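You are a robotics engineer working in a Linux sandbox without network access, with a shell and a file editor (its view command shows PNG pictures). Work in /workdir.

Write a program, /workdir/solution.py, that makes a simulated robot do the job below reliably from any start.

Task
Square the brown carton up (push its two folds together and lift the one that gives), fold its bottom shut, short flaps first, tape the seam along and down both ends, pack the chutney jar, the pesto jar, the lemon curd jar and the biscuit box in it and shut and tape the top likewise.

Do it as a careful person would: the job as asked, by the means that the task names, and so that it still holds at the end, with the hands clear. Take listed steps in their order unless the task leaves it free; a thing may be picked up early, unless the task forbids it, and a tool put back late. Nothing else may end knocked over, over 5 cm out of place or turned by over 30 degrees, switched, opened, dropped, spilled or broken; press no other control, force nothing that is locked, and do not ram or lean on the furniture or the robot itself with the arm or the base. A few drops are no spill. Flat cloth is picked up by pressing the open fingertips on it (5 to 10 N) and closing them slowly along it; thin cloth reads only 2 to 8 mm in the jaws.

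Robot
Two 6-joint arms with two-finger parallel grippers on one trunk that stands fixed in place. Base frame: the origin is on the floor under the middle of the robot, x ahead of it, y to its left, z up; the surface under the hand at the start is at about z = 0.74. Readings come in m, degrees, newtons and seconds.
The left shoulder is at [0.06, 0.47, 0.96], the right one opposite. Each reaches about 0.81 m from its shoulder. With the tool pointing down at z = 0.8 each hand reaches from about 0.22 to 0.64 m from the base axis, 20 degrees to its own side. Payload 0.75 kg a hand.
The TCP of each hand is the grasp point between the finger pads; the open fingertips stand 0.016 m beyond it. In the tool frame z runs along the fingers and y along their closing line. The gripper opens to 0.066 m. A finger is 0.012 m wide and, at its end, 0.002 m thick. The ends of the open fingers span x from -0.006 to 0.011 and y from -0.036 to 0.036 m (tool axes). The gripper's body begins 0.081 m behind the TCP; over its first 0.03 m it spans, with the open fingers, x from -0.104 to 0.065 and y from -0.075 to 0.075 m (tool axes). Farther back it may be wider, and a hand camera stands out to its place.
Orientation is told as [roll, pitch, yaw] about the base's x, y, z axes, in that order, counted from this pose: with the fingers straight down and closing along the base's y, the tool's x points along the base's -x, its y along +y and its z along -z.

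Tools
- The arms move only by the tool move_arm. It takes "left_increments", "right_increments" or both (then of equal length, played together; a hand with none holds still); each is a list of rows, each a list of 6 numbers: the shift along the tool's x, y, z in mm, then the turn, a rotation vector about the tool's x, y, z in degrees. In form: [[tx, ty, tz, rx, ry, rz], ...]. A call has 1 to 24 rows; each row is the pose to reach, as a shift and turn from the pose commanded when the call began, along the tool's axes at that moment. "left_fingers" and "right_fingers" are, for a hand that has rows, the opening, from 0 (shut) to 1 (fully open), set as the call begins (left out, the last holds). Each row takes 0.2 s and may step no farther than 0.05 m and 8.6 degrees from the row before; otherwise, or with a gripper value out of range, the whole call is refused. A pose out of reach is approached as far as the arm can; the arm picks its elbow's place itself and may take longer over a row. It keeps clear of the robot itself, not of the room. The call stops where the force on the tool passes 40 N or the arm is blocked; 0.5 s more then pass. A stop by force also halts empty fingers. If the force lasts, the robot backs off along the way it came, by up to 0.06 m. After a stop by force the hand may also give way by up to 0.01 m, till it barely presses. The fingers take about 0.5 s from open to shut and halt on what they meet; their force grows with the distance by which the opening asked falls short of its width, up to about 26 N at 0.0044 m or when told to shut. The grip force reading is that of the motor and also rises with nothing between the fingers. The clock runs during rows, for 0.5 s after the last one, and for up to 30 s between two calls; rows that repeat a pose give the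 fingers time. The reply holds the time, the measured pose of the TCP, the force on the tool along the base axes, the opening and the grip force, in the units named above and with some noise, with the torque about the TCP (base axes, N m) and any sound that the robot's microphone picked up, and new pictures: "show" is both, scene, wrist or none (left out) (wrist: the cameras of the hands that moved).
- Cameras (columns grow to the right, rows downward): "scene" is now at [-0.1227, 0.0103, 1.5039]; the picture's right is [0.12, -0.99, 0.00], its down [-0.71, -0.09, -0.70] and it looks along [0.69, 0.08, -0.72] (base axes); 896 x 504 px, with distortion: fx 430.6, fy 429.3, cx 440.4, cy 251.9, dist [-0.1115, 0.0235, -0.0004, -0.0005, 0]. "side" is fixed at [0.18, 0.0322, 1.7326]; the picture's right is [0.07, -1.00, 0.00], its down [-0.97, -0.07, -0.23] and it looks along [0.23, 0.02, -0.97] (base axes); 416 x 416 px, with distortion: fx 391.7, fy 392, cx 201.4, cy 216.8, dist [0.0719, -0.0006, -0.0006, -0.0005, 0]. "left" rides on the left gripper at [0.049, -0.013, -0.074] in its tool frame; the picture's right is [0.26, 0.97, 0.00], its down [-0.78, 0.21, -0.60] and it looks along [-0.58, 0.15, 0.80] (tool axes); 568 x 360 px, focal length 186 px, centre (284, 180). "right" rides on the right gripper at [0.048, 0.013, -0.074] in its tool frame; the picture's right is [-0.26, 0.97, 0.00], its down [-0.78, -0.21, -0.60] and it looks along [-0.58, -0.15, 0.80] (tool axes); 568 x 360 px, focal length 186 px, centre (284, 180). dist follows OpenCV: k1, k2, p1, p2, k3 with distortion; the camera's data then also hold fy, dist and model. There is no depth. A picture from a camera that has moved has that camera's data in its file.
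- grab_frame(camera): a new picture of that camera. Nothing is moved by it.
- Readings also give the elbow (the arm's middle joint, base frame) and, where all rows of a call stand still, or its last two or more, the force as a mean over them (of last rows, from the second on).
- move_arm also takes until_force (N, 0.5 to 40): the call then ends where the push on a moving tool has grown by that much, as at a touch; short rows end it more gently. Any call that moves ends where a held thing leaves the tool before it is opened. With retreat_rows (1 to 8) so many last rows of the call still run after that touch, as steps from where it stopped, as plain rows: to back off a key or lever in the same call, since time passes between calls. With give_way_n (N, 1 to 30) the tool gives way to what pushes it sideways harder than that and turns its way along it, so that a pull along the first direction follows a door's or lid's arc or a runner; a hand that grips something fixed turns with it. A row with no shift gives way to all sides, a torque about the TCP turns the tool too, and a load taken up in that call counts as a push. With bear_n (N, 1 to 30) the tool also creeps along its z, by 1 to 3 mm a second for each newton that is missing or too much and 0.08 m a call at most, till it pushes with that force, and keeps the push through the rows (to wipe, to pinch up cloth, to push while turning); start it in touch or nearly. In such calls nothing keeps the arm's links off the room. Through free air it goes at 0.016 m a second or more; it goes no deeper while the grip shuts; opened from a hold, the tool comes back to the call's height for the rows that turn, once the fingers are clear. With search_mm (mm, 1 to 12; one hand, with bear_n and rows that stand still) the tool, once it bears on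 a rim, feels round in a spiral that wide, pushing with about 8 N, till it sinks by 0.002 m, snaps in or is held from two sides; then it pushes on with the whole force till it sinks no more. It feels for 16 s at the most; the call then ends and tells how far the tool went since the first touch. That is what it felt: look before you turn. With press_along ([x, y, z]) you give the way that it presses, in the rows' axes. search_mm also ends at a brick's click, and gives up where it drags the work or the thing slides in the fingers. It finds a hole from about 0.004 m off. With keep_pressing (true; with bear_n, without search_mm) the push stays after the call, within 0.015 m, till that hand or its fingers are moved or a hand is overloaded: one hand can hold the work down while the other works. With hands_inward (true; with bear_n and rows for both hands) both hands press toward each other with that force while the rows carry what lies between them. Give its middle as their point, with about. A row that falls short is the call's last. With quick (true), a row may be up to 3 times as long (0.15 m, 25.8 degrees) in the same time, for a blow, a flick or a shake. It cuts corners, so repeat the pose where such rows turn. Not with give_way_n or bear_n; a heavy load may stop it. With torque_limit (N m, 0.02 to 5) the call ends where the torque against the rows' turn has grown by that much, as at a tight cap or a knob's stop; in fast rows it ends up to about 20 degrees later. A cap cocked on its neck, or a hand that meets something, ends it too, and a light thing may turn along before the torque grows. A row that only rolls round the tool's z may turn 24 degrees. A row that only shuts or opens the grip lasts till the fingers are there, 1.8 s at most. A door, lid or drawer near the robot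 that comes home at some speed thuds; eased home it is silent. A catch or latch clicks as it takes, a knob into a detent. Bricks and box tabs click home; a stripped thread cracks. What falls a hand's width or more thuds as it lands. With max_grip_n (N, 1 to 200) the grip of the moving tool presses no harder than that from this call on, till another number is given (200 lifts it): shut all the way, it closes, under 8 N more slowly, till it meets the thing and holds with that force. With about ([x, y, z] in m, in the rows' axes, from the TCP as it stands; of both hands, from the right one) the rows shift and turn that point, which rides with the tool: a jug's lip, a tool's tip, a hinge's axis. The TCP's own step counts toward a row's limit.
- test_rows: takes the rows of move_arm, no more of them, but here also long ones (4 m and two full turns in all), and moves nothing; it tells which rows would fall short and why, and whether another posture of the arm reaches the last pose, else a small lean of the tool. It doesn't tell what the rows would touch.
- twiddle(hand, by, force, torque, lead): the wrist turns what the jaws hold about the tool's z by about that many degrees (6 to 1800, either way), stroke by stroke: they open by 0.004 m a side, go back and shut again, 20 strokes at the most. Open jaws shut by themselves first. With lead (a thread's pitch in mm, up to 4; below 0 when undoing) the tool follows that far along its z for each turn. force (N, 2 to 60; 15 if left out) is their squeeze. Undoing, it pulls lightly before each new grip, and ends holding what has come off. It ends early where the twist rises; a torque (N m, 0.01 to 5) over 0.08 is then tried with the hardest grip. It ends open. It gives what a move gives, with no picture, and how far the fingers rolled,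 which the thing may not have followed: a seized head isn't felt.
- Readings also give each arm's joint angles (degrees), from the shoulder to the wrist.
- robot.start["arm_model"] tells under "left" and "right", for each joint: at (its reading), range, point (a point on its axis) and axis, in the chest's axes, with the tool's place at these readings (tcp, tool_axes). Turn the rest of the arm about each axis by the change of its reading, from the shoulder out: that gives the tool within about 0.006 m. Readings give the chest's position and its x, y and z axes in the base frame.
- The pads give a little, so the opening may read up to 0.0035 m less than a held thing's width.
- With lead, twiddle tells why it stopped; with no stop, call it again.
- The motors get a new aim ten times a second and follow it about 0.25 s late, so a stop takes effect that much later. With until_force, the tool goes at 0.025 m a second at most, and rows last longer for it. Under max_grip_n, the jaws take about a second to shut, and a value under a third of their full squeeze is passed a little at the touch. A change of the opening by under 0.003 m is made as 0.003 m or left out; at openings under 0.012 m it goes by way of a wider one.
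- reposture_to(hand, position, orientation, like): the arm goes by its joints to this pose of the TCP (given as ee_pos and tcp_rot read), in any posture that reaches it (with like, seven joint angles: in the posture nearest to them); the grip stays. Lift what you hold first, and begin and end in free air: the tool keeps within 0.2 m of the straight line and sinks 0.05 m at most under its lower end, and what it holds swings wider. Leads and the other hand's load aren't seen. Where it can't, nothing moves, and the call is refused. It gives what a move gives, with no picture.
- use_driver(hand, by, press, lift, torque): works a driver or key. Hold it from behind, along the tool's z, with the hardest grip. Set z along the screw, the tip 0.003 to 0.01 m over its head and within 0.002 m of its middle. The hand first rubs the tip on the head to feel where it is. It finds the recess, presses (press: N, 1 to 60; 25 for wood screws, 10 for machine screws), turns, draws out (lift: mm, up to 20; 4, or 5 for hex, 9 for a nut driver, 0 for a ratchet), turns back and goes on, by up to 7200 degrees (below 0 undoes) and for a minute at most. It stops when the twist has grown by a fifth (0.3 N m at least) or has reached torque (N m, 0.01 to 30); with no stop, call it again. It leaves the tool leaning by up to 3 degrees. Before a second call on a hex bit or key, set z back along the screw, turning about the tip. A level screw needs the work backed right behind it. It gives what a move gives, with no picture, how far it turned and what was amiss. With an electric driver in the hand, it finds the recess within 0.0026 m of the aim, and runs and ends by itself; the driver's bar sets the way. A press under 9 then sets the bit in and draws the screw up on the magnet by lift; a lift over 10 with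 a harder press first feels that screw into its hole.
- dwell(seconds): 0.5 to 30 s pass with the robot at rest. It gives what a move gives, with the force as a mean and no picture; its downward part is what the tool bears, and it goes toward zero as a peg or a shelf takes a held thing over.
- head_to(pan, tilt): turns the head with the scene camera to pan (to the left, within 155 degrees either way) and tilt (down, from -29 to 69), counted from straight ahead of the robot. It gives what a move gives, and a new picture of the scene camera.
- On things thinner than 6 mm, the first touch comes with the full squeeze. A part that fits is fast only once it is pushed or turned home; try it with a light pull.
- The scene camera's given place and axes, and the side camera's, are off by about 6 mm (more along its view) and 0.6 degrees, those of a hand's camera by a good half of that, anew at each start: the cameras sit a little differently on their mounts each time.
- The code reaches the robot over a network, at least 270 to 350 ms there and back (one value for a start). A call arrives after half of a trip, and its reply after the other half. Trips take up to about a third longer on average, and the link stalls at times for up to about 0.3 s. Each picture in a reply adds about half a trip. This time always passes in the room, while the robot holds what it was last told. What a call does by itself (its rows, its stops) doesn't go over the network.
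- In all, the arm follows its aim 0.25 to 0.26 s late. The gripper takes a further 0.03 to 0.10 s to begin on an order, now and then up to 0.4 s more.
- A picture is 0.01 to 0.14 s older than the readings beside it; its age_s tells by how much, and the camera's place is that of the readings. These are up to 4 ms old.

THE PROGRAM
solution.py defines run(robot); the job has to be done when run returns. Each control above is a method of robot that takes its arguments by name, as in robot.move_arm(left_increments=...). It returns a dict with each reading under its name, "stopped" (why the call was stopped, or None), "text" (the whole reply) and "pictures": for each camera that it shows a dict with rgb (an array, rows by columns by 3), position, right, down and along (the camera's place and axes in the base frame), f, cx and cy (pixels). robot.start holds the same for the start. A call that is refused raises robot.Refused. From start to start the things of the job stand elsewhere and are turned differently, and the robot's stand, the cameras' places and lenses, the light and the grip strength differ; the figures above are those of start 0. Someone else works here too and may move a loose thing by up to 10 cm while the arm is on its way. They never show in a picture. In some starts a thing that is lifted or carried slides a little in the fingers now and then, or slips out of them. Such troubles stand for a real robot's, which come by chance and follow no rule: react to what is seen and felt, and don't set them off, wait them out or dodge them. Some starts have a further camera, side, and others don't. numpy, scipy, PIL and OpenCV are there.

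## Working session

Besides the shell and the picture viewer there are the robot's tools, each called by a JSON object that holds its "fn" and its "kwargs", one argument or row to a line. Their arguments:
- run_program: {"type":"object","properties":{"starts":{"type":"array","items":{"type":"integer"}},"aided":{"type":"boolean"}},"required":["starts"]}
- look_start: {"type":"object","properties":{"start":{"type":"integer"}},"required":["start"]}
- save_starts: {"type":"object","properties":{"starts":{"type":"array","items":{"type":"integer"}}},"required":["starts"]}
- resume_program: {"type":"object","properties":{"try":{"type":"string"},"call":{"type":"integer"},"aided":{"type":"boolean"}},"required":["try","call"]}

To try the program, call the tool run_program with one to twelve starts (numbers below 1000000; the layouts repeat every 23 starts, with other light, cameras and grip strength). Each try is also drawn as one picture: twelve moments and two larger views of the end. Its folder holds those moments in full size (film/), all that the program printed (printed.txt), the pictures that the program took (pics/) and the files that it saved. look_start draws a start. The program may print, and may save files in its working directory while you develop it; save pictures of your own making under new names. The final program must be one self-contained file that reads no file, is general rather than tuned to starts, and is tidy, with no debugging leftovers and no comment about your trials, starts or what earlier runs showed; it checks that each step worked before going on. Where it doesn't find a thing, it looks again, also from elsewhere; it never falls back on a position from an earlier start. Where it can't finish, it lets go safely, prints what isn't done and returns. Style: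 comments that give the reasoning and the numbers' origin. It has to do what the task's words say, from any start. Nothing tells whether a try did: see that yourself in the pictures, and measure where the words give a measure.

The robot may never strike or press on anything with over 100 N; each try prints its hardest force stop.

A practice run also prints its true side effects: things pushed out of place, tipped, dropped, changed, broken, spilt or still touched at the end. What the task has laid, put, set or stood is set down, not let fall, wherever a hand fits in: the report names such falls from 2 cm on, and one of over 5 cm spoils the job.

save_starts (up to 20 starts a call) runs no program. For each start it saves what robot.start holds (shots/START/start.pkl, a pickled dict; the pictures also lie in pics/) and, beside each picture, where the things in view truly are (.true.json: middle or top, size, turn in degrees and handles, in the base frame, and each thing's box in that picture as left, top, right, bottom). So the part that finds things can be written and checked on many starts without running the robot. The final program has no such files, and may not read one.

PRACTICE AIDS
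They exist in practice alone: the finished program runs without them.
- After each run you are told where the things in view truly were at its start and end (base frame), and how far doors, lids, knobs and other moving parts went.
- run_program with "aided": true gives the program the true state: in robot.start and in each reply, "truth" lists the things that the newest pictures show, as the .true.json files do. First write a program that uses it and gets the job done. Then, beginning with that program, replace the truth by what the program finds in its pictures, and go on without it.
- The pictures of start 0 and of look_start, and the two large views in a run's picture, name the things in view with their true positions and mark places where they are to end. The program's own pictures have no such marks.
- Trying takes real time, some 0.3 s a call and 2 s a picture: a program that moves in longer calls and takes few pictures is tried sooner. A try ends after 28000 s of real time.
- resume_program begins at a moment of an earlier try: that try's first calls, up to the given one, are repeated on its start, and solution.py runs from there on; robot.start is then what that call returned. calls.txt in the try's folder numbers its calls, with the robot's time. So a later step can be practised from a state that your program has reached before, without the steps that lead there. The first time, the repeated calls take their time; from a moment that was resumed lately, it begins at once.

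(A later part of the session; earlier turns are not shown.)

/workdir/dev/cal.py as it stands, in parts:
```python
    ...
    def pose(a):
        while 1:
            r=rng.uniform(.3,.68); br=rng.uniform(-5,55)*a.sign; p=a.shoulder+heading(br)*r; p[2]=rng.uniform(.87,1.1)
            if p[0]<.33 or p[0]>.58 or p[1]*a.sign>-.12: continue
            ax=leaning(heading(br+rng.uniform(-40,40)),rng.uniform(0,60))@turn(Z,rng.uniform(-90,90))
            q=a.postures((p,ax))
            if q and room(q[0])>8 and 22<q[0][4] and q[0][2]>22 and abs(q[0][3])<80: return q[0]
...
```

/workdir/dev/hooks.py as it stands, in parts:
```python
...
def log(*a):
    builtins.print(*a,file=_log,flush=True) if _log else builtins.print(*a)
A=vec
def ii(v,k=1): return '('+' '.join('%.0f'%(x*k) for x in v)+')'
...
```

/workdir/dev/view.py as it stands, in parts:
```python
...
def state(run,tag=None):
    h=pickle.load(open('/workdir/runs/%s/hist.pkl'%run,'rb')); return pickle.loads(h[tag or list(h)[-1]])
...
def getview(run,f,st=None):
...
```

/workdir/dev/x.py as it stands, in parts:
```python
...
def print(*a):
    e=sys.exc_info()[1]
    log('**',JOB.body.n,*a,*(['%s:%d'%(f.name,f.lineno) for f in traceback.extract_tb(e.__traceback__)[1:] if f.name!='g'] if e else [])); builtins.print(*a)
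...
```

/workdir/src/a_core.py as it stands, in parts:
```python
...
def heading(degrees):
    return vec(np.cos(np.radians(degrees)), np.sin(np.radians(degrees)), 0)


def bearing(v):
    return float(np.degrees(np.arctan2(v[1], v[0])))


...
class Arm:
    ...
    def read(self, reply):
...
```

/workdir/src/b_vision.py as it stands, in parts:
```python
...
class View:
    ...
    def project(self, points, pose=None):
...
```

View /workdir/runs/123_start48/film.png

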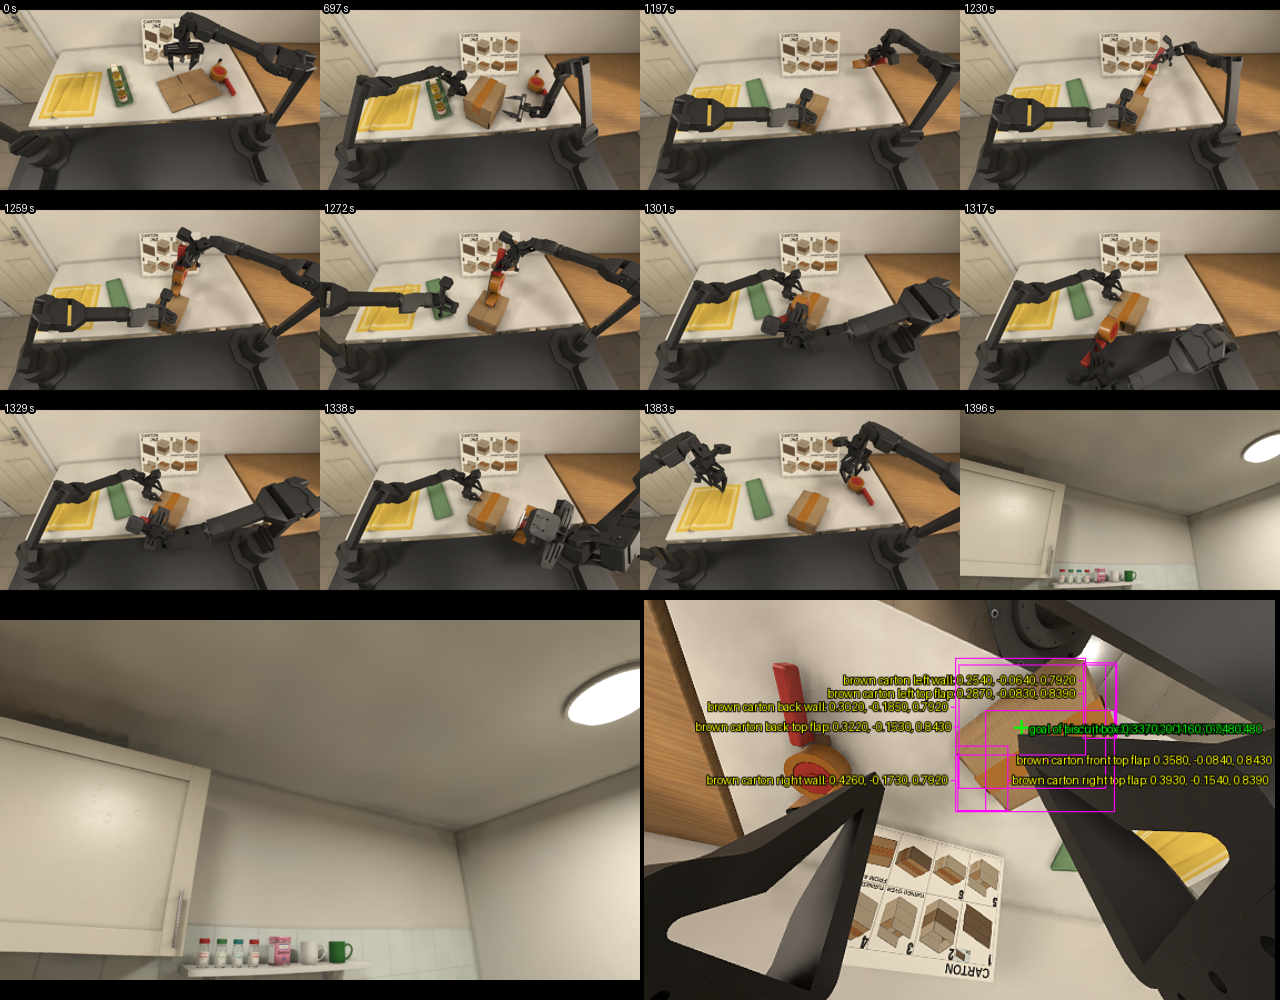

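```bash
cd /workdir && cat src/b_vision2.py; cat dev/view.py dev/b1.py; ls runs/123_start57/pics | awk -F_ '$1>=640' | tr '\n' ' ' | cut -c1-1500
```

```text
# ----------------------------------------------------------------------------
# The other things.  Each is sought in a plan: the picture as it would fall on the level of the thing's top.
# ----------------------------------------------------------------------------
TRAY_FLOOR = TABLE + 0.004
JAR = vec(0.052, 0.069)  # width between the jaws, height
BISCUITS = vec(0.045, 0.06)


class Plan:
    """A square of `half` metres around `centre` at 1 mm a pixel; rows run along x, columns along y."""

    def __init__(self, view, centre, half):
        self.half = round(half * 1000)
        self.centre = centre
        cells = np.indices((2 * self.half + 1,) * 2).reshape(2, -1).T
        pixels = view.project(self.point(cells)).reshape(2 * self.half + 1, -1, 2)
        self.log = np.log(np.nan_to_num(view.sample(view.rgb, pixels)) + 6)
        self.red, self.green, self.blue = np.moveaxis(self.log, 2, 0)

    def point(self, cells):
        return self.centre + (np.asarray(cells) - self.half) / 1000 @ np.eye(3)[:2]

    def blobs(self, mask, least):
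        """Middle, long direction, length and width of each patch of at least `least` square millimetres."""
        labels, count = ndimage.label(cv2.morphologyEx(mask.astype(np.uint8), cv2.MORPH_OPEN, np.ones((3, 3))))
        for label in 1 + np.flatnonzero(np.bincount(labels.ravel(), minlength=count + 1)[1:] >= least):
            points = self.point(np.argwhere(labels == label))
            way = np.linalg.eigh(np.cov(points.T))[1][:, 2]
            across = np.cross(Z, way)
            ends = np.percentile(points @ np.column_stack([way, across]), (0.5, 99.5), axis=0)
            yield way * ends[:, 0].mean() + across * ends[:, 1].mean() + Z * self.centre[2], way, *(ends[1] - ends[0])


def best_cell(score):
    return np.array(np.unravel_index(score.argmax(), score.shape))


def find_jars(view, around, half):
    """The middles of the lids: even discs of 24 mm radius, golden or glaring, with an edge all round."""
    plan = Plan(view, flat(around) + Z * (TRAY_FLOOR + JAR[1]), half)
    smooth = cv2.GaussianBlur(plan.log, (0, 0), 1)

    def step(way, inner, outer):
        ends = [cv2.warpAffine(smooth, np.column_stack([np.eye(2), way[:2] * radius]), smooth.shape[:2])
                for radius in (inner, outer)]
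        change = np.linalg.norm(ends[1] - ends[0], axis=2)
        return change / (change + 0.2)

    ways = [heading(angle) for angle in range(0, 360, 15)]
    edges = np.sort([step(way, 22, 26) for way in ways], axis=0)
    rough = np.mean([step(way, 14, 18) for way in ways[::2]], axis=0)
    tint, orange = plan.red - plan.blue, plan.red - plan.green
    gold = (tint > 0.2) & (orange > -0.12) & (orange < 0.33 * tint) | (plan.green > np.log(view.glare))
    score = (edges.mean(0) + edges[:8].mean(0) - rough) / 2 * cv2.blur(gold.astype(np.float32), (31, 31)) ** 2
    found = []
    while score.max() > (0.36 if half > 0.1 else 0.3):
        cell = best_cell(score)
        found.append(plan.point(cell))
        cv2.circle(score, cell[::-1].tolist(), 45, 0, -1)
    return found


def find_biscuits(view, around, half):
    """Middle and long direction of the biscuit box's top: pale, with a dark frame of 39 by 72 mm round its name.

    Glare and blur take most of the frame's contrast, so only its shape counts.  It matches by over 0.8, and
    nothing else by 0.7; from close by and aslant it may be 0.6, but then it is known where to look.
    """
    plan = Plan(view, flat(around) + Z * (TRAY_FLOOR + BISCUITS[1]), half)
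    pale = (plan.red - plan.blue < 0.28) & (plan.green < np.maximum(plan.red + 0.1, plan.blue)) & (plan.blue > np.log(100))
    layers = np.dstack([cv2.GaussianBlur(plan.blue, (0, 0), 1.4), pale]).astype(np.float32)
    rows, columns = abs(np.mgrid[-39:40, -20:21])
    frame = np.exp(-(np.maximum(rows - 36, columns - 19.3) / 3) ** 2)
    pattern = -np.float32(frame + 0.25 * np.exp(-(rows / 9) ** 2 - (columns / 13) ** 2))

    def match(yaw):
        turning = cv2.getRotationMatrix2D((plan.half,) * 2, -yaw, 1)
        light, white = cv2.split(cv2.warpAffine(layers, turning, layers.shape[:2]))
        steps = []
        for axis, size, edge in ((0, (30, 3), 36), (1, (3, 62), 19)):
            line = cv2.blur(light, size)
            steps += [np.roll(line, sign * (edge - 7), axis) - np.roll(line, sign * edge, axis) for sign in (1, -1)]
        shape = np.pad(cv2.matchTemplate(light, pattern, cv2.TM_CCOEFF_NORMED), ((39, 39), (20, 20)))
        score = shape * np.clip(np.min(steps, 0) / 0.04, 0, 1) * cv2.blur(white, (29, 61)) ** 2
        cell = best_cell(score)
        return score.max(), yaw, (cv2.invertAffineTransform(turning) @ (*cell[::-1], 1))[::-1]

    rough = max(map(match, range(-90, 90, 6)), key=lambda entry: entry[0])[1]
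    score, yaw, cell = max(map(match, range(rough - 4, rough + 5)), key=lambda entry: entry[0])
    return [(plan.point(cell), heading(yaw))] if score > (0.73 if half > 0.1 else 0.55) else []


def find_tray(view):
    """Points round the rim of the green tray."""
    plan = Plan(view, vec(0.5, 0.15, TABLE + 0.01), 0.36)
    green = (plan.green - plan.red > 0.15) & (plan.green - plan.blue > 0.05)
    green = ndimage.binary_opening(green, iterations=2)
    labels = ndimage.label(ndimage.maximum_filter(green, 61))[0] * green  # what stands on it cuts it in pieces
    cells = np.argwhere(labels == 1 + np.bincount(labels.ravel(), minlength=2)[1:].argmax())
    return rim(plan.point(cv2.boxPoints(cv2.minAreaRect(cells.astype(np.float32))))) if len(cells) > 3000 else None


def rim(corners):
    return np.vstack([np.linspace(a, b, 20) for a, b in zip(corners, np.roll(corners, 1, 0))])


def find_gun(view, around, half):
    """The front end of the tape gun's red handle (21 by 131 mm) and the way from there to its nose.

    The roll's red hub tells which end is the front.  From afar the handle's flank shows too, so it is
    sought at half its height; from close above, at its top.
    """
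    plan = Plan(view, flat(around) + Z * (TABLE + (0.04 if view.arm else 0.029)), half)
    blobs = list(plan.blobs((plan.red - plan.green > 0.33) & (plan.green - plan.blue < 0.5 * (plan.red - plan.green)), 600))
    for (middle, way, length, width), (hub, *_) in itertools.permutations(blobs, 2):
        if 0.11 < length < 0.175 and width < 0.07 and 0.08 < abs((hub - middle) @ way) < 0.17:
            way = way * np.sign((hub - middle) @ way)
            return middle + way * (length / 2 if view.arm else 0.066), way
    return None


def find_table_edge(view):
    """How far ahead the table begins: coming toward the robot, the first darkening right across it."""
    plan = Plan(view, vec(0.25, -0.1, TABLE), 0.3)
    pale = np.where(plan.red - plan.blue < 0.25, plan.blue, np.nan)
    drop = np.nanmedian(pale[238:388] - plan.blue[230:380], axis=1)
    return plan.point((234 + np.flatnonzero(drop > 0.2).max(initial=0), 0))[0]
"""exec'd: getview(run, file) with that run's calibration"""
exec(open('/workdir/dev/dry.py').read())
import json
_v=open('/workdir/dev/vis.py').read(); exec(_v[_v.index('def loadpic'):_v.index('def true_carton')]); exec(_v[_v.index('def draw'):_v.index('def campose')])
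MOUNT={'left':(A(.049,-.013,-.074),np.column_stack([(.26,.97,0),(-.78,.21,-.6),(-.58,.15,.8)])),'right':(A(.048,.013,-.074),np.column_stack([(-.26,.97,0),(-.78,-.21,-.6),(-.58,-.15,.8)]))}
def state(run,tag=None):
    h=pickle.load(open('/workdir/runs/%s/hist.pkl'%run,'rb')); return pickle.loads(h[tag or list(h)[-1]])
def picfile(run,n):
    d='/workdir/runs/'+run
    ns=[int(l.split()[0]) for l in open(d+'/calls.txt') if re.match(r'\s*\d+',l) and ('grab_frame' in l or 'head_to' in l)]
    fs=[f for f in sorted(glob.glob(d+'/pics/*.png'),key=lambda f:int(os.path.basename(f).split('_')[0])) if not os.path.basename(f).startswith('000')]
    return min(zip(ns[::-1],fs[::-1]),key=lambda p:abs(p[0]-n-.4))[1]
def getview(run,f,st=None):
    st=st or state(run)
    if isinstance(f,int): f=picfile(run,f)
    elif '/' not in f: f='/workdir/runs/%s/pics/%s.png'%(run,f)
    cam=f[:-4].split('_')[-1]; pic=loadpic(f); arm=None
    if cam!='scene':
        arm=Arm(cam); m,M=MOUNT[cam]; R=Rotation.from_matrix(np.column_stack([pic['right'],pic['down'],pic['along']])@np.linalg.inv(M)).as_matrix()
        arm.told=A(*pic['position'])-R@m,R; q=arm.postures(arm.told); arm.told_joints=q[0] if q else arm.postures(arm.within_reach(arm.told))[0]
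        arm.offsets=st['errors'][cam][6:]; arm.pose=arm.corrected(arm.told,arm.told_joints,arm.offsets)
    v=View(pic,cam,arm); v.pose=v.corrected(st['errors'][cam]); return v
exec(open('/workdir/dev/view.py').read())
import inspect
src=open('/workdir/src/b_vision2.py').read(); src=src[src.index('def find_biscuits'):src.index('def find_tray')]
exec(src.replace("return [(plan.point(cell), heading(yaw))] if score > (0.73 if half > 0.1 else 0.55) else []","return score,plan.point(cell),yaw,plan"))
run=sys.argv[1]; st=state(run); ims=[]; T=A(*st['T']['biscuit box']['centre'])
for n in map(int,sys.argv[2].split(',')):
    v=getview(run,n,st); s,p,y,_=find_biscuits(v,st['own']['tray'].mean(0),.27); s2,p2,y2,pl=find_biscuits(v,T,.06)
    print(n,'%.2f'%s,ii(p-T,1000),y,'| %.2f'%s2,ii(p2-T,1000),y2,'cam dist %.2f'%np.linalg.norm(v.pose[0]-T))
    ims.append(cv2.resize(np.clip(np.exp(pl.log)*.85,0,255).astype(np.uint8),None,fx=2,fy=2))
cv2.imwrite('/workdir/v/m.png',np.hstack(ims)[...,::-1])
642_scene.json 642_scene.png 655_scene.json 655_scene.png 658_scene.json 658_scene.png 671_scene.json 671_scene.png 673_left.json 673_left.png 675_left.json 675_left.png 677_left.json 677_left.png 679_left.json 679_left.png 682_left.json 682_left.png 685_left.json 685_left.png 692_scene.json 692_scene.png 694_left.json 694_left.png 696_left.json 696_left.png 698_left.json 698_left.png 700_left.json 700_left.png 702_left.json 702_left.png 704_left.json 704_left.png 707_left.json 707_left.png 710_left.json 710_left.png 716_scene.json 716_scene.png 731_left.json 731_left.png 733_left.json 733_left.png 735_left.json 735_left.png 737_left.json 737_left.png 739_left.json 739_left.png 741_left.json 741_left.png 744_left.json 744_left.png 747_left.json 747_left.png 754_scene.json 754_scene.png 769_left.json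 769_left.png 771_left.json 771_left.png 773_left.json 773_left.png 775_left.json 775_left.png 777_left.json 777_left.png 779_left.json 779_left.png 782_left.json 782_left.png 785_left.json 785_left.png 792_scene.json 792_scene.png 806_left.json 806_left.png 808_left.json 808_left.png 810_left.json 810_left.png 812_left.json 812_left.png 814_left.json 814_left.png 816_left.json 816_left.png 819_left.json 819_left.png 822_left.json 822_left.png 829_scene.json 829_scene.png 831_left.json 831_left.png 833_left.json 833_left.png 835_left.json 835_left.png 837_left.json 837_left.png 839_left.json 839_left.png 841_left.json 841_left.png 848_scene.json 848_scene.png 850_left.json 850_left
```

```bash
cd /workdir && grep -nE "^(5[12][0-9]|53[0-9]) " runs/123_start52/calls.txt | cut -c1-100 | grep -i grab; grep -E "grab" runs/123_start57/calls.txt | awk '$1>=640' | cut -c1-60 | grep left; cat dev/pic.py
```

```text
522:522 964.4 s grab_frame
524:524 967.8 s grab_frame
527:527 973.1 s grab_frame
530:530 976.2 s grab_frame
537:537 989.9 s grab_frame
539:539 994.4 s grab_frame
"""pic.py RUN:call[:cam] ... -> v/m.png ; env CROP, SC, COLS. Picture of that call (log numbering)."""
import sys,glob,os,re,json
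from PIL import Image,ImageDraw
crop=tuple(map(int,os.environ.get('CROP','280,130,620,400').split(','))); sc=float(os.environ.get('SC',1.5)); cols=int(os.environ.get('COLS',3))
ims=[]
for a in sys.argv[1:]:
    run,ns=a.split(':'); d='/workdir/runs/'+run
    calls=[l for l in open(d+'/calls.txt') if re.match(r'\s*\d+',l)]
    ns_=[int(l.split()[0]) for l in calls if 'grab_frame' in l or 'head_to' in l]
    fs=[f for f in sorted(glob.glob(d+'/pics/*.png'),key=lambda f:int(os.path.basename(f).split('_')[0])) if not os.path.basename(f).startswith('000')]
    pics=list(zip(ns_[::-1],fs[::-1]))
    for n in map(int,ns.split(',')):
        t,f=min(pics,key=lambda p:abs(p[0]-n-.4))
        im=Image.open(f).convert('RGB'); k=sc
        if 'scene' in f: im=im.crop(crop)
        else: k=sc*(crop[2]-crop[0])/im.width
        im=im.resize((int(im.width*k),int(im.height*k)),Image.LANCZOS); ImageDraw.Draw(im).text((3,3),'%s #%d %s'%(run,n,os.path.basename(f)[:-4]),fill=(0,0,255)); ims.append(im)
w=max(i.width for i in ims);h=max(i.height for i in ims)
W=Image.new('RGB',(w*min(cols,len(ims)),h*((len(ims)+cols-1)//cols)))
for k,i in enumerate(ims): W.paste(i,(k%cols*w,k//cols*h))
W.save('/workdir/v/m.png'); print(W.size)
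```

```bash
cd /workdir && SC=1.3 COLS=3 python3 dev/pic.py 123_start57:639,641,643,653,656,788,791,797,799 123_start52:524,527,530; cp v/m.png v/m2.png; python3 dev/b1.py 123_start57 639,641,643,645,647,649,653,656,788,791,797,799
```

```text
(1326, 1404)
639 0.93 (-0 -4 30) -33 | 0.93 (-1 -4 30) -33 cam dist 0.86
641 0.93 (-0 -4 30) -33 | 0.93 (-1 -4 30) -33 cam dist 0.86
643 0.59 (0 -2 30) -32 | 0.59 (1 -2 30) -32 cam dist 0.32
645 0.76 (-0 -3 30) -32 | 0.76 (-0 -2 30) -33 cam dist 0.31
647 0.52 (300 -130 30) 43 | 0.45 (0 -1 30) -34 cam dist 0.34
649 0.81 (0 -2 30) -33 | 0.81 (1 -3 30) -33 cam dist 0.32
653 0.59 (273 -116 30) -16 | 0.59 (-1 -2 30) -34 cam dist 0.20
656 0.60 (18 59 30) -1 | 0.18 (-9 6 30) -37 cam dist 0.16
788 0.66 (-1 -3 30) -34 | 0.66 (-0 -2 30) -34 cam dist 0.20
791 0.62 (249 -109 30) -16 | 0.19 (26 30 30) -45 cam dist 0.16
797 0.93 (-0 -4 30) -33 | 0.93 (-1 -4 30) -33 cam dist 0.86
799 0.67 (0 -2 30) -33 | 0.67 (0 -1 30) -33 cam dist 0.32
```

View /workdir/v/m2.png

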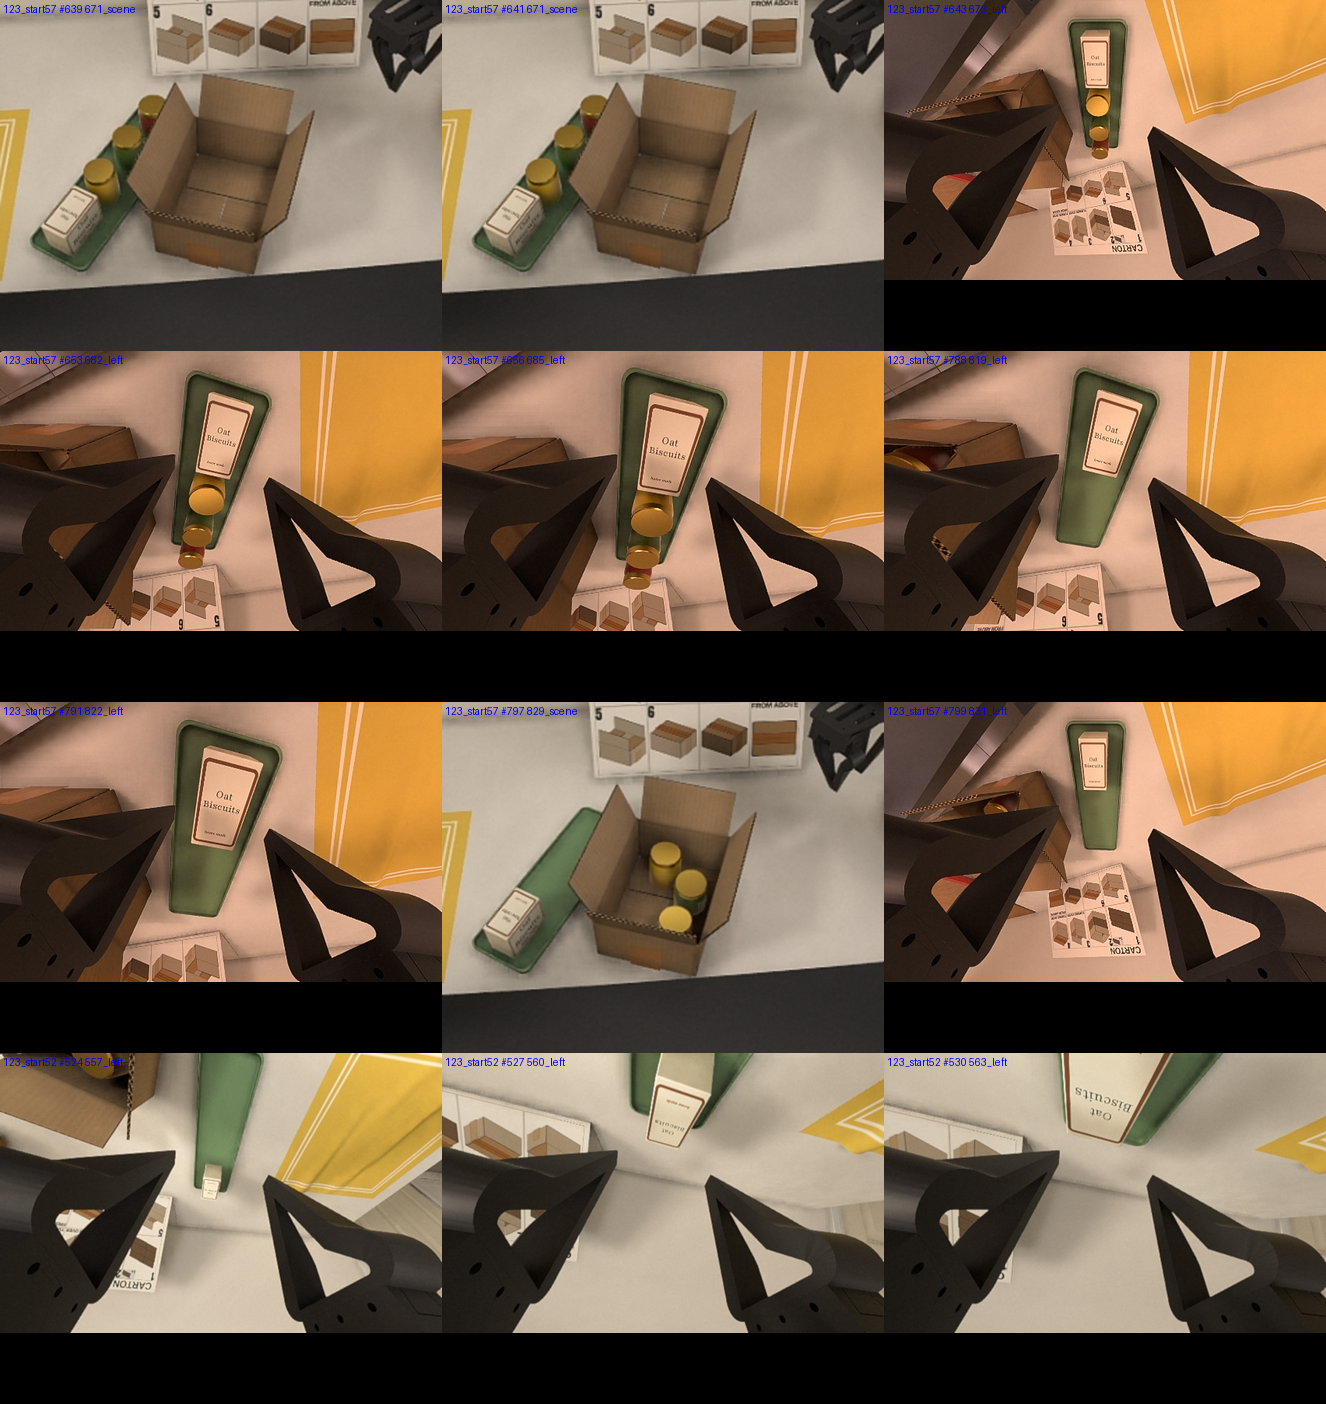

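```bash
cd /workdir && awk '/^class View/,/^class Eyes/' src/b_vision.py | head -75; cat src/c_room.py | sed -n 1,150p
```

```text
class View:
    """One picture, with its camera's pose: `axes` has the picture's right, down and along as columns."""

    def __init__(self, picture, camera, arm=None):
        self.camera, self.arm, self.joints = camera, arm, arm and arm.told_joints
        rgb = cv2.GaussianBlur(np.asarray(picture["rgb"], np.float32), (0, 0), 0.7)
        # Table and walls are nearly white: scaled to a grey of 180, they take out cast and exposure.
        pale = rgb[(rgb[..., 2] > 100) & (rgb[..., 0] < 1.45 * rgb[..., 2])]
        gain = 180 / (np.median(pale, 0) if len(pale) > 3000 else np.float32((185, 172, 152)))
        self.rgb, self.glare = rgb * gain, min(225, 245 * gain[1])  # green above `glare` is too bright to have a colour
        self.focus = vec(picture["f"], picture.get("fy", picture["f"]))
        self.middle = vec(picture["cx"], picture["cy"]) - 0.5
        self.lens = vec(*picture.get("dist", [0] * 5))
        axes = np.column_stack([picture["right"], picture["down"], picture["along"]])
        self.told = self.pose = vec(*picture["position"]), Rotation.from_matrix(axes).as_matrix()

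    def corrected(self, errors):
        """The camera's pose, given the shift and turn of its mount and then its arm's joint offsets."""
        eye, axes = self.arm.corrected(self.told, self.joints, errors[6:]) if self.arm else self.told
        return eye + axes @ errors[:3], axes @ spin(errors[3:6])

    def project(self, points, pose=None):
        eye, axes = pose or self.pose
        local = (np.atleast_2d(points) - eye) @ axes
        x, y = np.clip(local[:, :2] / np.maximum(local[:, 2:], 1e-3), -2, 2).T
        k1, k2, p1, p2, k3 = self.lens
        r = x * x + y * y
        radial = 1 + r * (k1 + r * (k2 + r * k3))
        return np.column_stack([x * radial + 2 * p1 * x * y + p2 * (r + 2 * x * x),
                                y * radial + 2 * p2 * x * y + p1 * (r + 2 * y * y)]) * self.focus + self.middle

    def rays(self, pixels):
        plain = (np.reshape(pixels, (-1, 1, 2)) - self.middle) / self.focus
        plain = cv2.undistortPoints(plain, np.eye(3), self.lens).reshape(-1, 2)
        return np.column_stack([plain, np.ones(len(plain))]) @ self.pose[1].T

    def at_height(self, pixels, z):
        eye, rays = self.pose[0], self.rays(pixels)
        return eye + rays * (z - eye[2]) / rays[:, 2:]

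    def sample(self, image, pixels):
        """Values of `image` at an array of pixels; not a number outside the picture."""
        maps = np.asarray(pixels, np.float32)
        return cv2.remap(image, maps[..., 0], maps[..., 1], cv2.INTER_LINEAR, borderValue=(np.nan,) * 3)

    def strip(self, start, along, across, length):
        """Logarithms of the colours on a flat strip 140 mm wide, at 1 mm a pixel."""
        rows, columns = np.mgrid[0:round(length * 1000), -70:71][..., None] / 1000
        points = start + rows * along + columns * across
        return np.log(np.nan_to_num(self.sample(self.rgb, self.project(points.reshape(-1, 3)).reshape(len(rows), -1, 2))) + 6)

    def outline(self, boards):
        """Points of the boards' edges that lie against the background, and the outward way in the picture."""
        middles, axes, halves = boards
        which, local, tangent, outward = [], [], [], []
        for board in range(len(middles)):
            for run, across in ((0, 1), (1, 0)):
                count = int(halves[board, run] / 0.003)
                for sign in (1, -1):
                    points = np.zeros((count, 3))
                    points[:, run], points[:, across] = (np.arange(count) + 0.5) / count * 2 - 1, sign
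                    which += [board] * count
                    local.append(points)
                    tangent += [axes[board, run]] * count
                    outward += [axes[board, across] * sign] * count
        which, local, tangent, outward = np.array(which), np.vstack(local), np.array(tangent), np.array(outward)
        eye = self.pose[0]
        away = np.cross(tangent, board_points(boards, which, local) - eye)
        away *= (np.sign((away * outward).sum(1)) / np.linalg.norm(away, axis=1))[:, None]
        local[:, 2] = np.sign((away * axes[which, 2]).sum(1))  # of a board's two faces, the one that shows outermost
        points = board_points(boards, which, local)
        pixels = self.project(points)
        run = self.project(points + tangent * 0.001) - pixels
        normals = run[:, ::-1] * (1, -1) / (np.linalg.norm(run, axis=1, keepdims=True) + 1e-9)
        normals *= np.sign(((self.project(points + away * 0.001) - pixels) * normals).sum(1))[:, None]


# ----------------------------------------------------------------------------
# What must not be touched, and the state of the job.
# ----------------------------------------------------------------------------
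PARKED = vec(40, -9, 96, 0, 93, 5)  # either arm's joints with the hand high on its own side
ASIDE = vec(0, -9, 96, 0, 93, 0)  # the same, out of the scene camera's way


def block(x, y, z):
    return np.array(list(itertools.product(*(np.linspace(a, b, int((b - a) / 0.025) + 2) for a, b in (x, y, z)))))


# The gripper in the tool's frame: rail, depth camera, hand camera, wrist, and the open fingers' backs.
GRIPPER = np.vstack([block((-0.023, 0.023), (-0.075, 0.075), (-0.111, -0.081)),
                     block((-0.104, -0.04), (-0.022, 0.022), (-0.13, -0.085)),
                     block((0.037, 0.065), (-0.026, 0.026), (-0.088, -0.06)),
                     block((-0.035, 0.035), (-0.035, 0.035), (-0.24, -0.111))])
FINGERS = np.array([(x * width, y * back, z) for z, width, back in ((0.014, 0.006, 0.036), (-0.01, 0.011, 0.047),
                                                                    (-0.03, 0.015, 0.056), (-0.055, 0.02, 0.065))
                    for x in (-1, 1) for y in (-1, 1)])


def posts(points, radius, top):
    """Obstacles are upright cylinders: x, y, radius and height of the top."""
    return np.array([(*point[:2], radius, top) for point in points]).reshape(-1, 4)


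NOTHING = posts([], 0, 0)


def gun_posts(front, nose):
    """The lying tape gun, from its handle's front end: handle, roll, and the arm that bears the roller."""
    left = np.cross(Z, nose)
    return np.vstack([posts(np.linspace(front, front - nose * 0.125, 7), 0.015, TABLE + 0.045),
                      posts([front + nose * 0.058 + left * 0.03], 0.053, TABLE + 0.06),
                      posts(np.linspace(front, front + nose * 0.155 - left * 0.03, 7), 0.02, TABLE + 0.06)])


def midline(points, half, count):
    middle = points.mean(0)
    way = np.linalg.svd(points - middle)[2][0]
    return np.linspace(middle - way * half, middle + way * half, count)


def distance(points, obstacles):
    """From the nearest of the points to the nearest obstacle."""
    beside = np.linalg.norm(points[:, None, :2] - obstacles[:, :2], axis=2) - obstacles[:, 2]
    return np.maximum(beside, points[:, 2:] - obstacles[:, 3]).min(initial=1)


def leeway(arm, pose, obstacles, carton=None):
    """How far (m) the hand at this pose is from trouble; below 0 it is in it.

    A degree to a joint's limit or to a nearly straight wrist counts as 3 mm.  The robot's own platform ends
    at x = 0.2 and z = 0.82, and the robot refuses to bring a wrist within 0.12 m of its shoulder's axis.
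    """
    found = arm.postures(pose)
    if not found or arm.span(pose) > REACH:
        return -1.0
    wrist = pose[0] - pose[1][:, 2] * HAND - arm.shoulder
    points = pose[0] + np.vstack([GRIPPER, FINGERS]) @ pose[1].T
    margins = [room(found[0]) * 0.003, (found[0][4] - 15) * 0.003, np.hypot(*wrist[:2]) - 0.12,
               np.maximum(points[:, 0] - 0.2, points[:, 2] - 0.82).min(), distance(points, obstacles)]
    if carton:
        middles, axes, halves = carton.boards()
        margins.append((abs(np.einsum("bij,nbj->nbi", axes, points[:, None] - middles)) - halves).max(2).min())
    return min(margins)


# How far the carton's freedoms are in doubt when it is looked for, in each of its states.
FLAT = changes(0.02, 0.003, 0.3, 5)
LYING = changes(0.02, 0.001, 0.5, 6, corner=12, upper=2, lower=2)
HANGING = changes(0.012, 0.005, 3, 3, corner=12, upper=3, lower=2)
STANDING = changes(0.015, 0.001, 0.5, 6, corner=8, upper=12, lower=2)
HELD = changes(0.008, 0.001, 0.5, 4, corner=3, upper=10, lower=1)
TAPED = changes(0.015, 0.001, 0.5, 6, corner=1, upper=2, lower=2)
WIDE = 20, 14, 10, 7, 5, 4, 3  # how many pixels off an edge is sought, round by round, after a rough guess


class Job:
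    """The robot, and what it has seen."""

    def __init__(self, robot):
        self.body = Body(robot)
        self.eyes = Eyes(self.body)
        self.carton = self.edge = self.tray = self.gun = None
        self.gun_home = None  # where the tape gun lay, till it is put back
        self.aloft = ()  # the arms that hold the carton off the table
        self.carried = None  # the thing to pack that is in the left hand
        self.packed = []
        self.passes = 0  # with the tape gun, over the seam that is in work

    def views(self, arm, spot):
        """Pictures to seek a thing in: the scene camera's, then a hand's from above round `spot`."""
        yield self.eyes.look()
        for swing in (0, -25, 25):
            out = turn(Z, swing) @ unit(flat(spot - arm.shoulder))
            self.body.travel({arm: tips_at(flat(spot) - out * 0.14 + Z * 0.97, leaning(out, 5))}, fingers={arm: 1})
            yield self.eyes.look(arm.name)

    def seek(self, name, finder, arm, spot):
        for view in self.views(arm, spot):
            found = finder(view)
            if found is not None:
                return found
        raise Failed(f"the {name} is nowhere to be seen")

    def survey(self):
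        """Look over the table with the arms aside."""
        self.body.travel(dict.fromkeys(self.body.arms, ASIDE))
        self.edge = find_table_edge(self.eyes.look())
        self.tray = self.seek("tray", find_tray, self.body.left, vec(0.5, 0.2, 0))
        self.seek_gun()

    def seek_gun(self):
        right = self.body.right
        ahead = flat(right.shoulder) + X * 0.42
        self.gun = self.seek("tape gun", lambda view: find_gun(view, ahead, 0.35), right, ahead)

    def obstacles(self):
        """The tray, the row of things down its middle, and the tape gun."""
        return np.vstack([posts(self.tray, 0.002, TABLE + 0.013), gun_posts(*self.gun),
                          posts(midline(self.tray, 0.14, 12), 0.03, TRAY_FLOOR + JAR[1])])

    def locate(self, doubt, *hands, guess=None):
        """Find the carton near where it should be; failing that, farther off, and then with all cameras."""
        guess = guess or self.carton
        views = [self.eyes.look(camera) for camera in ("scene", *(arm.name for arm in hands))]
        carton, shares = self.eyes.fit(guess, doubt, views)
        for more in ((), [arm for arm in self.body.arms if arm.offsets.any() and arm not in hands]):
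            if shares[0] < 0.75:
                views += [self.eyes.look(arm.name) for arm in more]
                other, others = self.eyes.fit(views[0].search(guess, 110, 50), doubt, views, WIDE)
                if others[0] > shares[0]:
                    carton, shares = other, others
        if shares[0] < 0.5:
            raise Failed("the carton does not look as it should")
        self.carton = carton
        return carton

    def relocate(self, *options):
        """After a mishap: of several (guess, doubt) as to how the carton is now, take what fits the picture best."""
        view = self.eyes.look()
        carton, shares = max((self.eyes.fit(start, doubt, [view], WIDE) for guess, doubt in options
                              for start in (guess, view.search(guess, 110, 50))), key=lambda fit: fit[1][0])
        if shares[0] < 0.6:
            raise Failed("the carton does not look as it should")
        self.carton = carton
        return carton
```

```bash
cd /workdir && cat > /tmp/wb.py <<'E'
import cv2,glob,numpy as np,sys,collections
np.set_printoptions(precision=0,suppress=True)
def old(rgb):
    p=rgb[(rgb[...,2]>100)&(rgb[...,0]<1.45*rgb[...,2])]; return (np.median(p,0) if len(p)>3000 else np.float32((185,172,152))),len(p)
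def new(rgb):
    b=rgb[...,2]; p=rgb[(b>max(0.65*np.percentile(b,95),70))&(rgb[...,0]<1.8*b)]; return (np.median(p,0) if len(p)>3000 else np.float32((185,172,152))),len(p)
rows=[]
for d in sorted(glob.glob('runs/12[23]_start*'))+sorted(glob.glob('runs/117_start*')):
  if not glob.glob(d+'/pics/*'): continue
  out=d[5:]
  for cam in('scene','left','right'):
    fs=sorted(glob.glob(d+'/pics/*_%s.png'%cam))[::3]
    if not fs: continue
    o=[];n=[]
    for f in fs[:25]:
        rgb=cv2.GaussianBlur(cv2.imread(f)[...,::-1].astype(np.float32),(0,0),.7); o.append(old(rgb)[0]); n.append(new(rgb)[0])
    o=np.array(o);n=np.array(n); t=lambda a:np.log(a[:,0]/a[:,2])
    out+=' | %s b%3.0f t%.2f±%.2f→b%3.0f t%.2f±%.2f'%(cam[0],np.median(o[:,2]),np.median(t(o)),t(o).std(),np.median(n[:,2]),np.median(t(n)),t(n).std())
  print(out)
E
python3 /tmp/wb.py
```

```text
122_start10 | s b140 t0.14±0.00→b146 t0.16±0.01 | l b159 t0.22±0.01→b162 t0.23±0.02 | r b170 t0.20±0.04→b174 t0.21±0.04
122_start22 | s b127 t0.21±0.00→b126 t0.21±0.01 | l b151 t0.21±0.00→b152 t0.21±0.00 | r b174 t0.23±0.02→b179 t0.23±0.01
122_start47 | s b184 t0.32±0.01→b176 t0.37±0.01 | l b169 t0.26±0.02→b173 t0.27±0.03 | r b174 t0.21±0.01→b174 t0.21±0.01
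122_start52 | s b152 t0.19±0.00→b153 t0.19±0.00 | l b162 t0.20±0.01→b162 t0.20±0.00 | r b200 t0.19±0.02→b202 t0.18±0.02
122_start57 | s b143 t0.19±0.01→b144 t0.19±0.01 | l b152 t0.20±0.00→b127 t0.44±0.00 | r b129 t0.16±0.01→b128 t0.16±0.01
122_start71 | s b139 t0.19±0.00→b139 t0.19±0.00 | l b162 t0.23±0.00→b162 t0.24±0.00 | r b166 t0.22±0.01→b170 t0.24±0.02
122_start73 | s b149 t0.17±0.01→b151 t0.17±0.01 | l b150 t0.21±0.00→b150 t0.22±0.00 | r b122 t0.21±0.01→b121 t0.21±0.01
122_start76 | s b141 t0.20±0.00→b141 t0.20±0.00 | l b170 t0.20±0.02→b170 t0.20±0.03 | r b149 t0.28±0.01→b150 t0.28±0.01
122_start77 | s b137 t0.25±0.00→b136 t0.26±0.00 | l b131 t0.35±0.00→b129 t0.36±0.00 | r b142 t0.18±0.01→b141 t0.19±0.01
122_start78 | s b159 t0.27±0.00→b163 t0.27±0.00 | l b164 t0.22±0.01→b167 t0.22±0.00 | r b192 t0.19±0.02→b200 t0.19±0.02
122_start84 | s b160 t0.24±0.00→b163 t0.24±0.00 | l b178 t0.24±0.01→b182 t0.23±0.01 | r b139 t0.24±0.02→b138 t0.25±0.02
122_start85 | s b152 t0.15±0.00→b154 t0.16±0.00 | l b156 t0.23±0.01→b157 t0.23±0.01 | r b153 t0.16±0.01→b153 t0.16±0.01
123_start10 | s b140 t0.14±0.00→b146 t0.16±0.01 | l b164 t0.22±0.02→b170 t0.23±0.02 | r b170 t0.20±0.03→b178 t0.19±0.03
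123_start22 | s b127 t0.21±0.00→b126 t0.21±0.01 | l b154 t0.21±0.00→b154 t0.21±0.00 | r b169 t0.23±0.02→b170 t0.23±0.01
123_start47 | s b185 t0.32±0.01→b176 t0.37±0.01 | l b177 t0.28±0.01→b179 t0.29±0.02 | r b181 t0.21±0.01→b180 t0.21±0.01
123_start48 | s b161 t0.18±0.00→b163 t0.18±0.00 | l b188 t0.14±0.02→b192 t0.14±0.01 | r b179 t0.14±0.02→b183 t0.14±0.03
123_start5 | s b158 t0.23±0.00→b158 t0.23±0.00 | l b146 t0.21±0.01→b146 t0.21±0.01 | r b135 t0.29±0.00→b134 t0.30±0.00
123_start52 | s b151 t0.19±0.00→b153 t0.19±0.00 | l b159 t0.20±0.01→b160 t0.20±0.00 | r b196 t0.19±0.02→b202 t0.19±0.02
123_start57 | s b144 t0.19±0.01→b144 t0.19±0.01 | l b152 t0.20±0.03→b135 t0.44±0.00 | r b133 t0.16±0.01→b132 t0.16±0.01
123_start62 | s b152 t0.24±0.00→b151 t0.24±0.00 | l b207 t0.20±0.03→b209 t0.20±0.03 | r b163 t0.15±0.02→b165 t0.15±0.02
117_start10 | s b141 t0.14±0.00→b147 t0.16±0.01 | l b154 t0.22±0.02→b159 t0.23±0.02 | r b160 t0.18±0.03→b174 t0.21±0.04
117_start22 | s b127 t0.21±0.00→b126 t0.21±0.01 | l b151 t0.20±0.01→b152 t0.21±0.00 | r b153 t0.23±0.02→b154 t0.23±0.02
117_start47 | s b184 t0.32±0.02→b176 t0.37±0.01 | l b177 t0.29±0.02→b178 t0.29±0.02 | r b177 t0.21±0.01→b177 t0.21±0.01
117_start48 | s b161 t0.18±0.00→b164 t0.18±0.00 | l b193 t0.14±0.02→b195 t0.14±0.01 | r b180 t0.14±0.02→b183 t0.14±0.03
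117_start5 | s b159 t0.22±0.00→b159 t0.22±0.00 | l b146 t0.21±0.01→b147 t0.21±0.01 | r b131 t0.29±0.01→b128 t0.30±0.00
117_start52 | s b153 t0.19±0.00→b155 t0.19±0.00 | l b164 t0.21±0.01→b165 t0.20±0.00 | r b196 t0.19±0.02→b199 t0.19±0.01
117_start57 | s b145 t0.18±0.00→b146 t0.19±0.00 | l b152 t0.20±0.00→b127 t0.44±0.00 | r b130 t0.16±0.01→b129 t0.16±0.01
117_start62 | s b151 t0.24±0.00→b150 t0.24±0.00 | l b201 t0.22±0.02→b205 t0.20±0.03 | r b159 t0.18±0.01→b160 t0.18±0.01
```

```bash
cd /workdir && cat > /tmp/a.py <<'E'
exec(open('/workdir/dev/view.py').read())
run='123_start52'; st=state(run)
for n in (527,530,542,545,548,551):
    v=getview(run,n,st)
    if not v.arm: continue
    T=A(.673,.135,.804); w=heading(-4)
    print(n,'tilt %.0f'%np.degrees(np.arccos(-v.arm.pose[1][2,2])),'head %.0f'%bearing(v.arm.pose[1][:,2]),ii(v.arm.tips-T,1000),v.project([T-w*.04,T,T+w*.04]).round().tolist())
E
python3 /tmp/a.py; ./TR 123_start52 524 556 | cut -c1-120
```

```text
527 tilt 38 head -4 (-29 -8 68) [[323.0, 49.0], [303.0, 95.0], [291.0, 122.0]]
530 tilt 38 head -4 (-17 -9 29) [[325.0, 87.0], [301.0, 129.0], [288.0, 152.0]]
542 tilt 10 head -9 (-220 10 196) [[276.0, 164.0], [274.0, 178.0], [272.0, 190.0]]
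545 tilt 23 head -5 (-68 -20 69) [[313.0, 118.0], [300.0, 147.0], [291.0, 168.0]]
548 tilt 23 head -3 (-62 -18 28) [[311.0, 150.0], [295.0, 177.0], [284.0, 196.0]]
551 tilt 23 head -3 (-62 -18 28) [[311.0, 150.0], [295.0, 177.0], [284.0, 196.0]]

525 take_thing:2085 l(643 128 871) lag(-0 -1 -0) F(-2 1 2)
526 take_thing:2086 l(644 128 872) lag(-2 -1 -1) F(-7 6 1)
528 take_thing:2085 l(654 128 832) lag(1 -1 1) F(-10 7 1)
529 take_thing:2086 l(656 127 833) lag(-1 1 -0) F(-11 8 2)
531 let_go:2220 l(656 127 832) lag(0 -0 1) F(10 -7 -1) r(298 -274 1066) lag(-0 1 0) F(-4 -1 -3) g46.7
532 let_go:2223 l(623 129 1009) lag(2 0 -2) F(-3 3 -4)
533 let_go:2226 l(298 267 1066) lag(0 3 -1) F(4 -5 2)
535 let_go:2226 r(300 -271 1066) lag(-1 1 -0) F(-4 -5 -4) g46.7
538 sight_things:2049 l(439 210 1000) lag(-1 0 0) F(-6 4 -2)
540 sight_things:2049 l(454 146 1000) lag(1 1 0) F(-7 6 -3)
542 take_thing:2085 l(604 116 874) lag(0 0 1) F(-11 8 -0)
543 take_thing:2086 l(605 116 874) lag(-1 0 1) F(7 -6 1)
545 take_thing:2085 l(615 115 836) lag(-2 2 -1) F(-9 8 2)
546 take_thing:2086 l(612 118 832) lag(1 -1 3) F(16 -12 -2)
548 take_thing:2093 l(621 116 786) lag(1 -0 0) F(-10 7 1)
549 take_thing:2094 l(621 116 786) lag(1 -0 -0) F(9 -6 -0)
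550 take_thing:2094 l(620 116 785) lag(1 -1 1) F(-7 5 -0) g43.5
551 bring_nearer:2135 l(521 134 804) lag(3 -1 2) F(9 -7 -5) g43.5
552 bring_nearer:2136 l(520 135 784) lag(4 -2 2) F(-2 2 4) g43.5
553 stand:2108 l(521 134 786) lag(2 -1 -0) F(-6 4 -1) g43.5
554 stand:2108 l(521 135 786) lag(3 -1 0) F(-5 4 -0)
555 stand:2110 l(509 133 845) lag(3 0 0) F(7 -6 -4)
556 take_thing:2085 l(524 133 875) lag(-0 -0 1) F(-13 9 -1)
```

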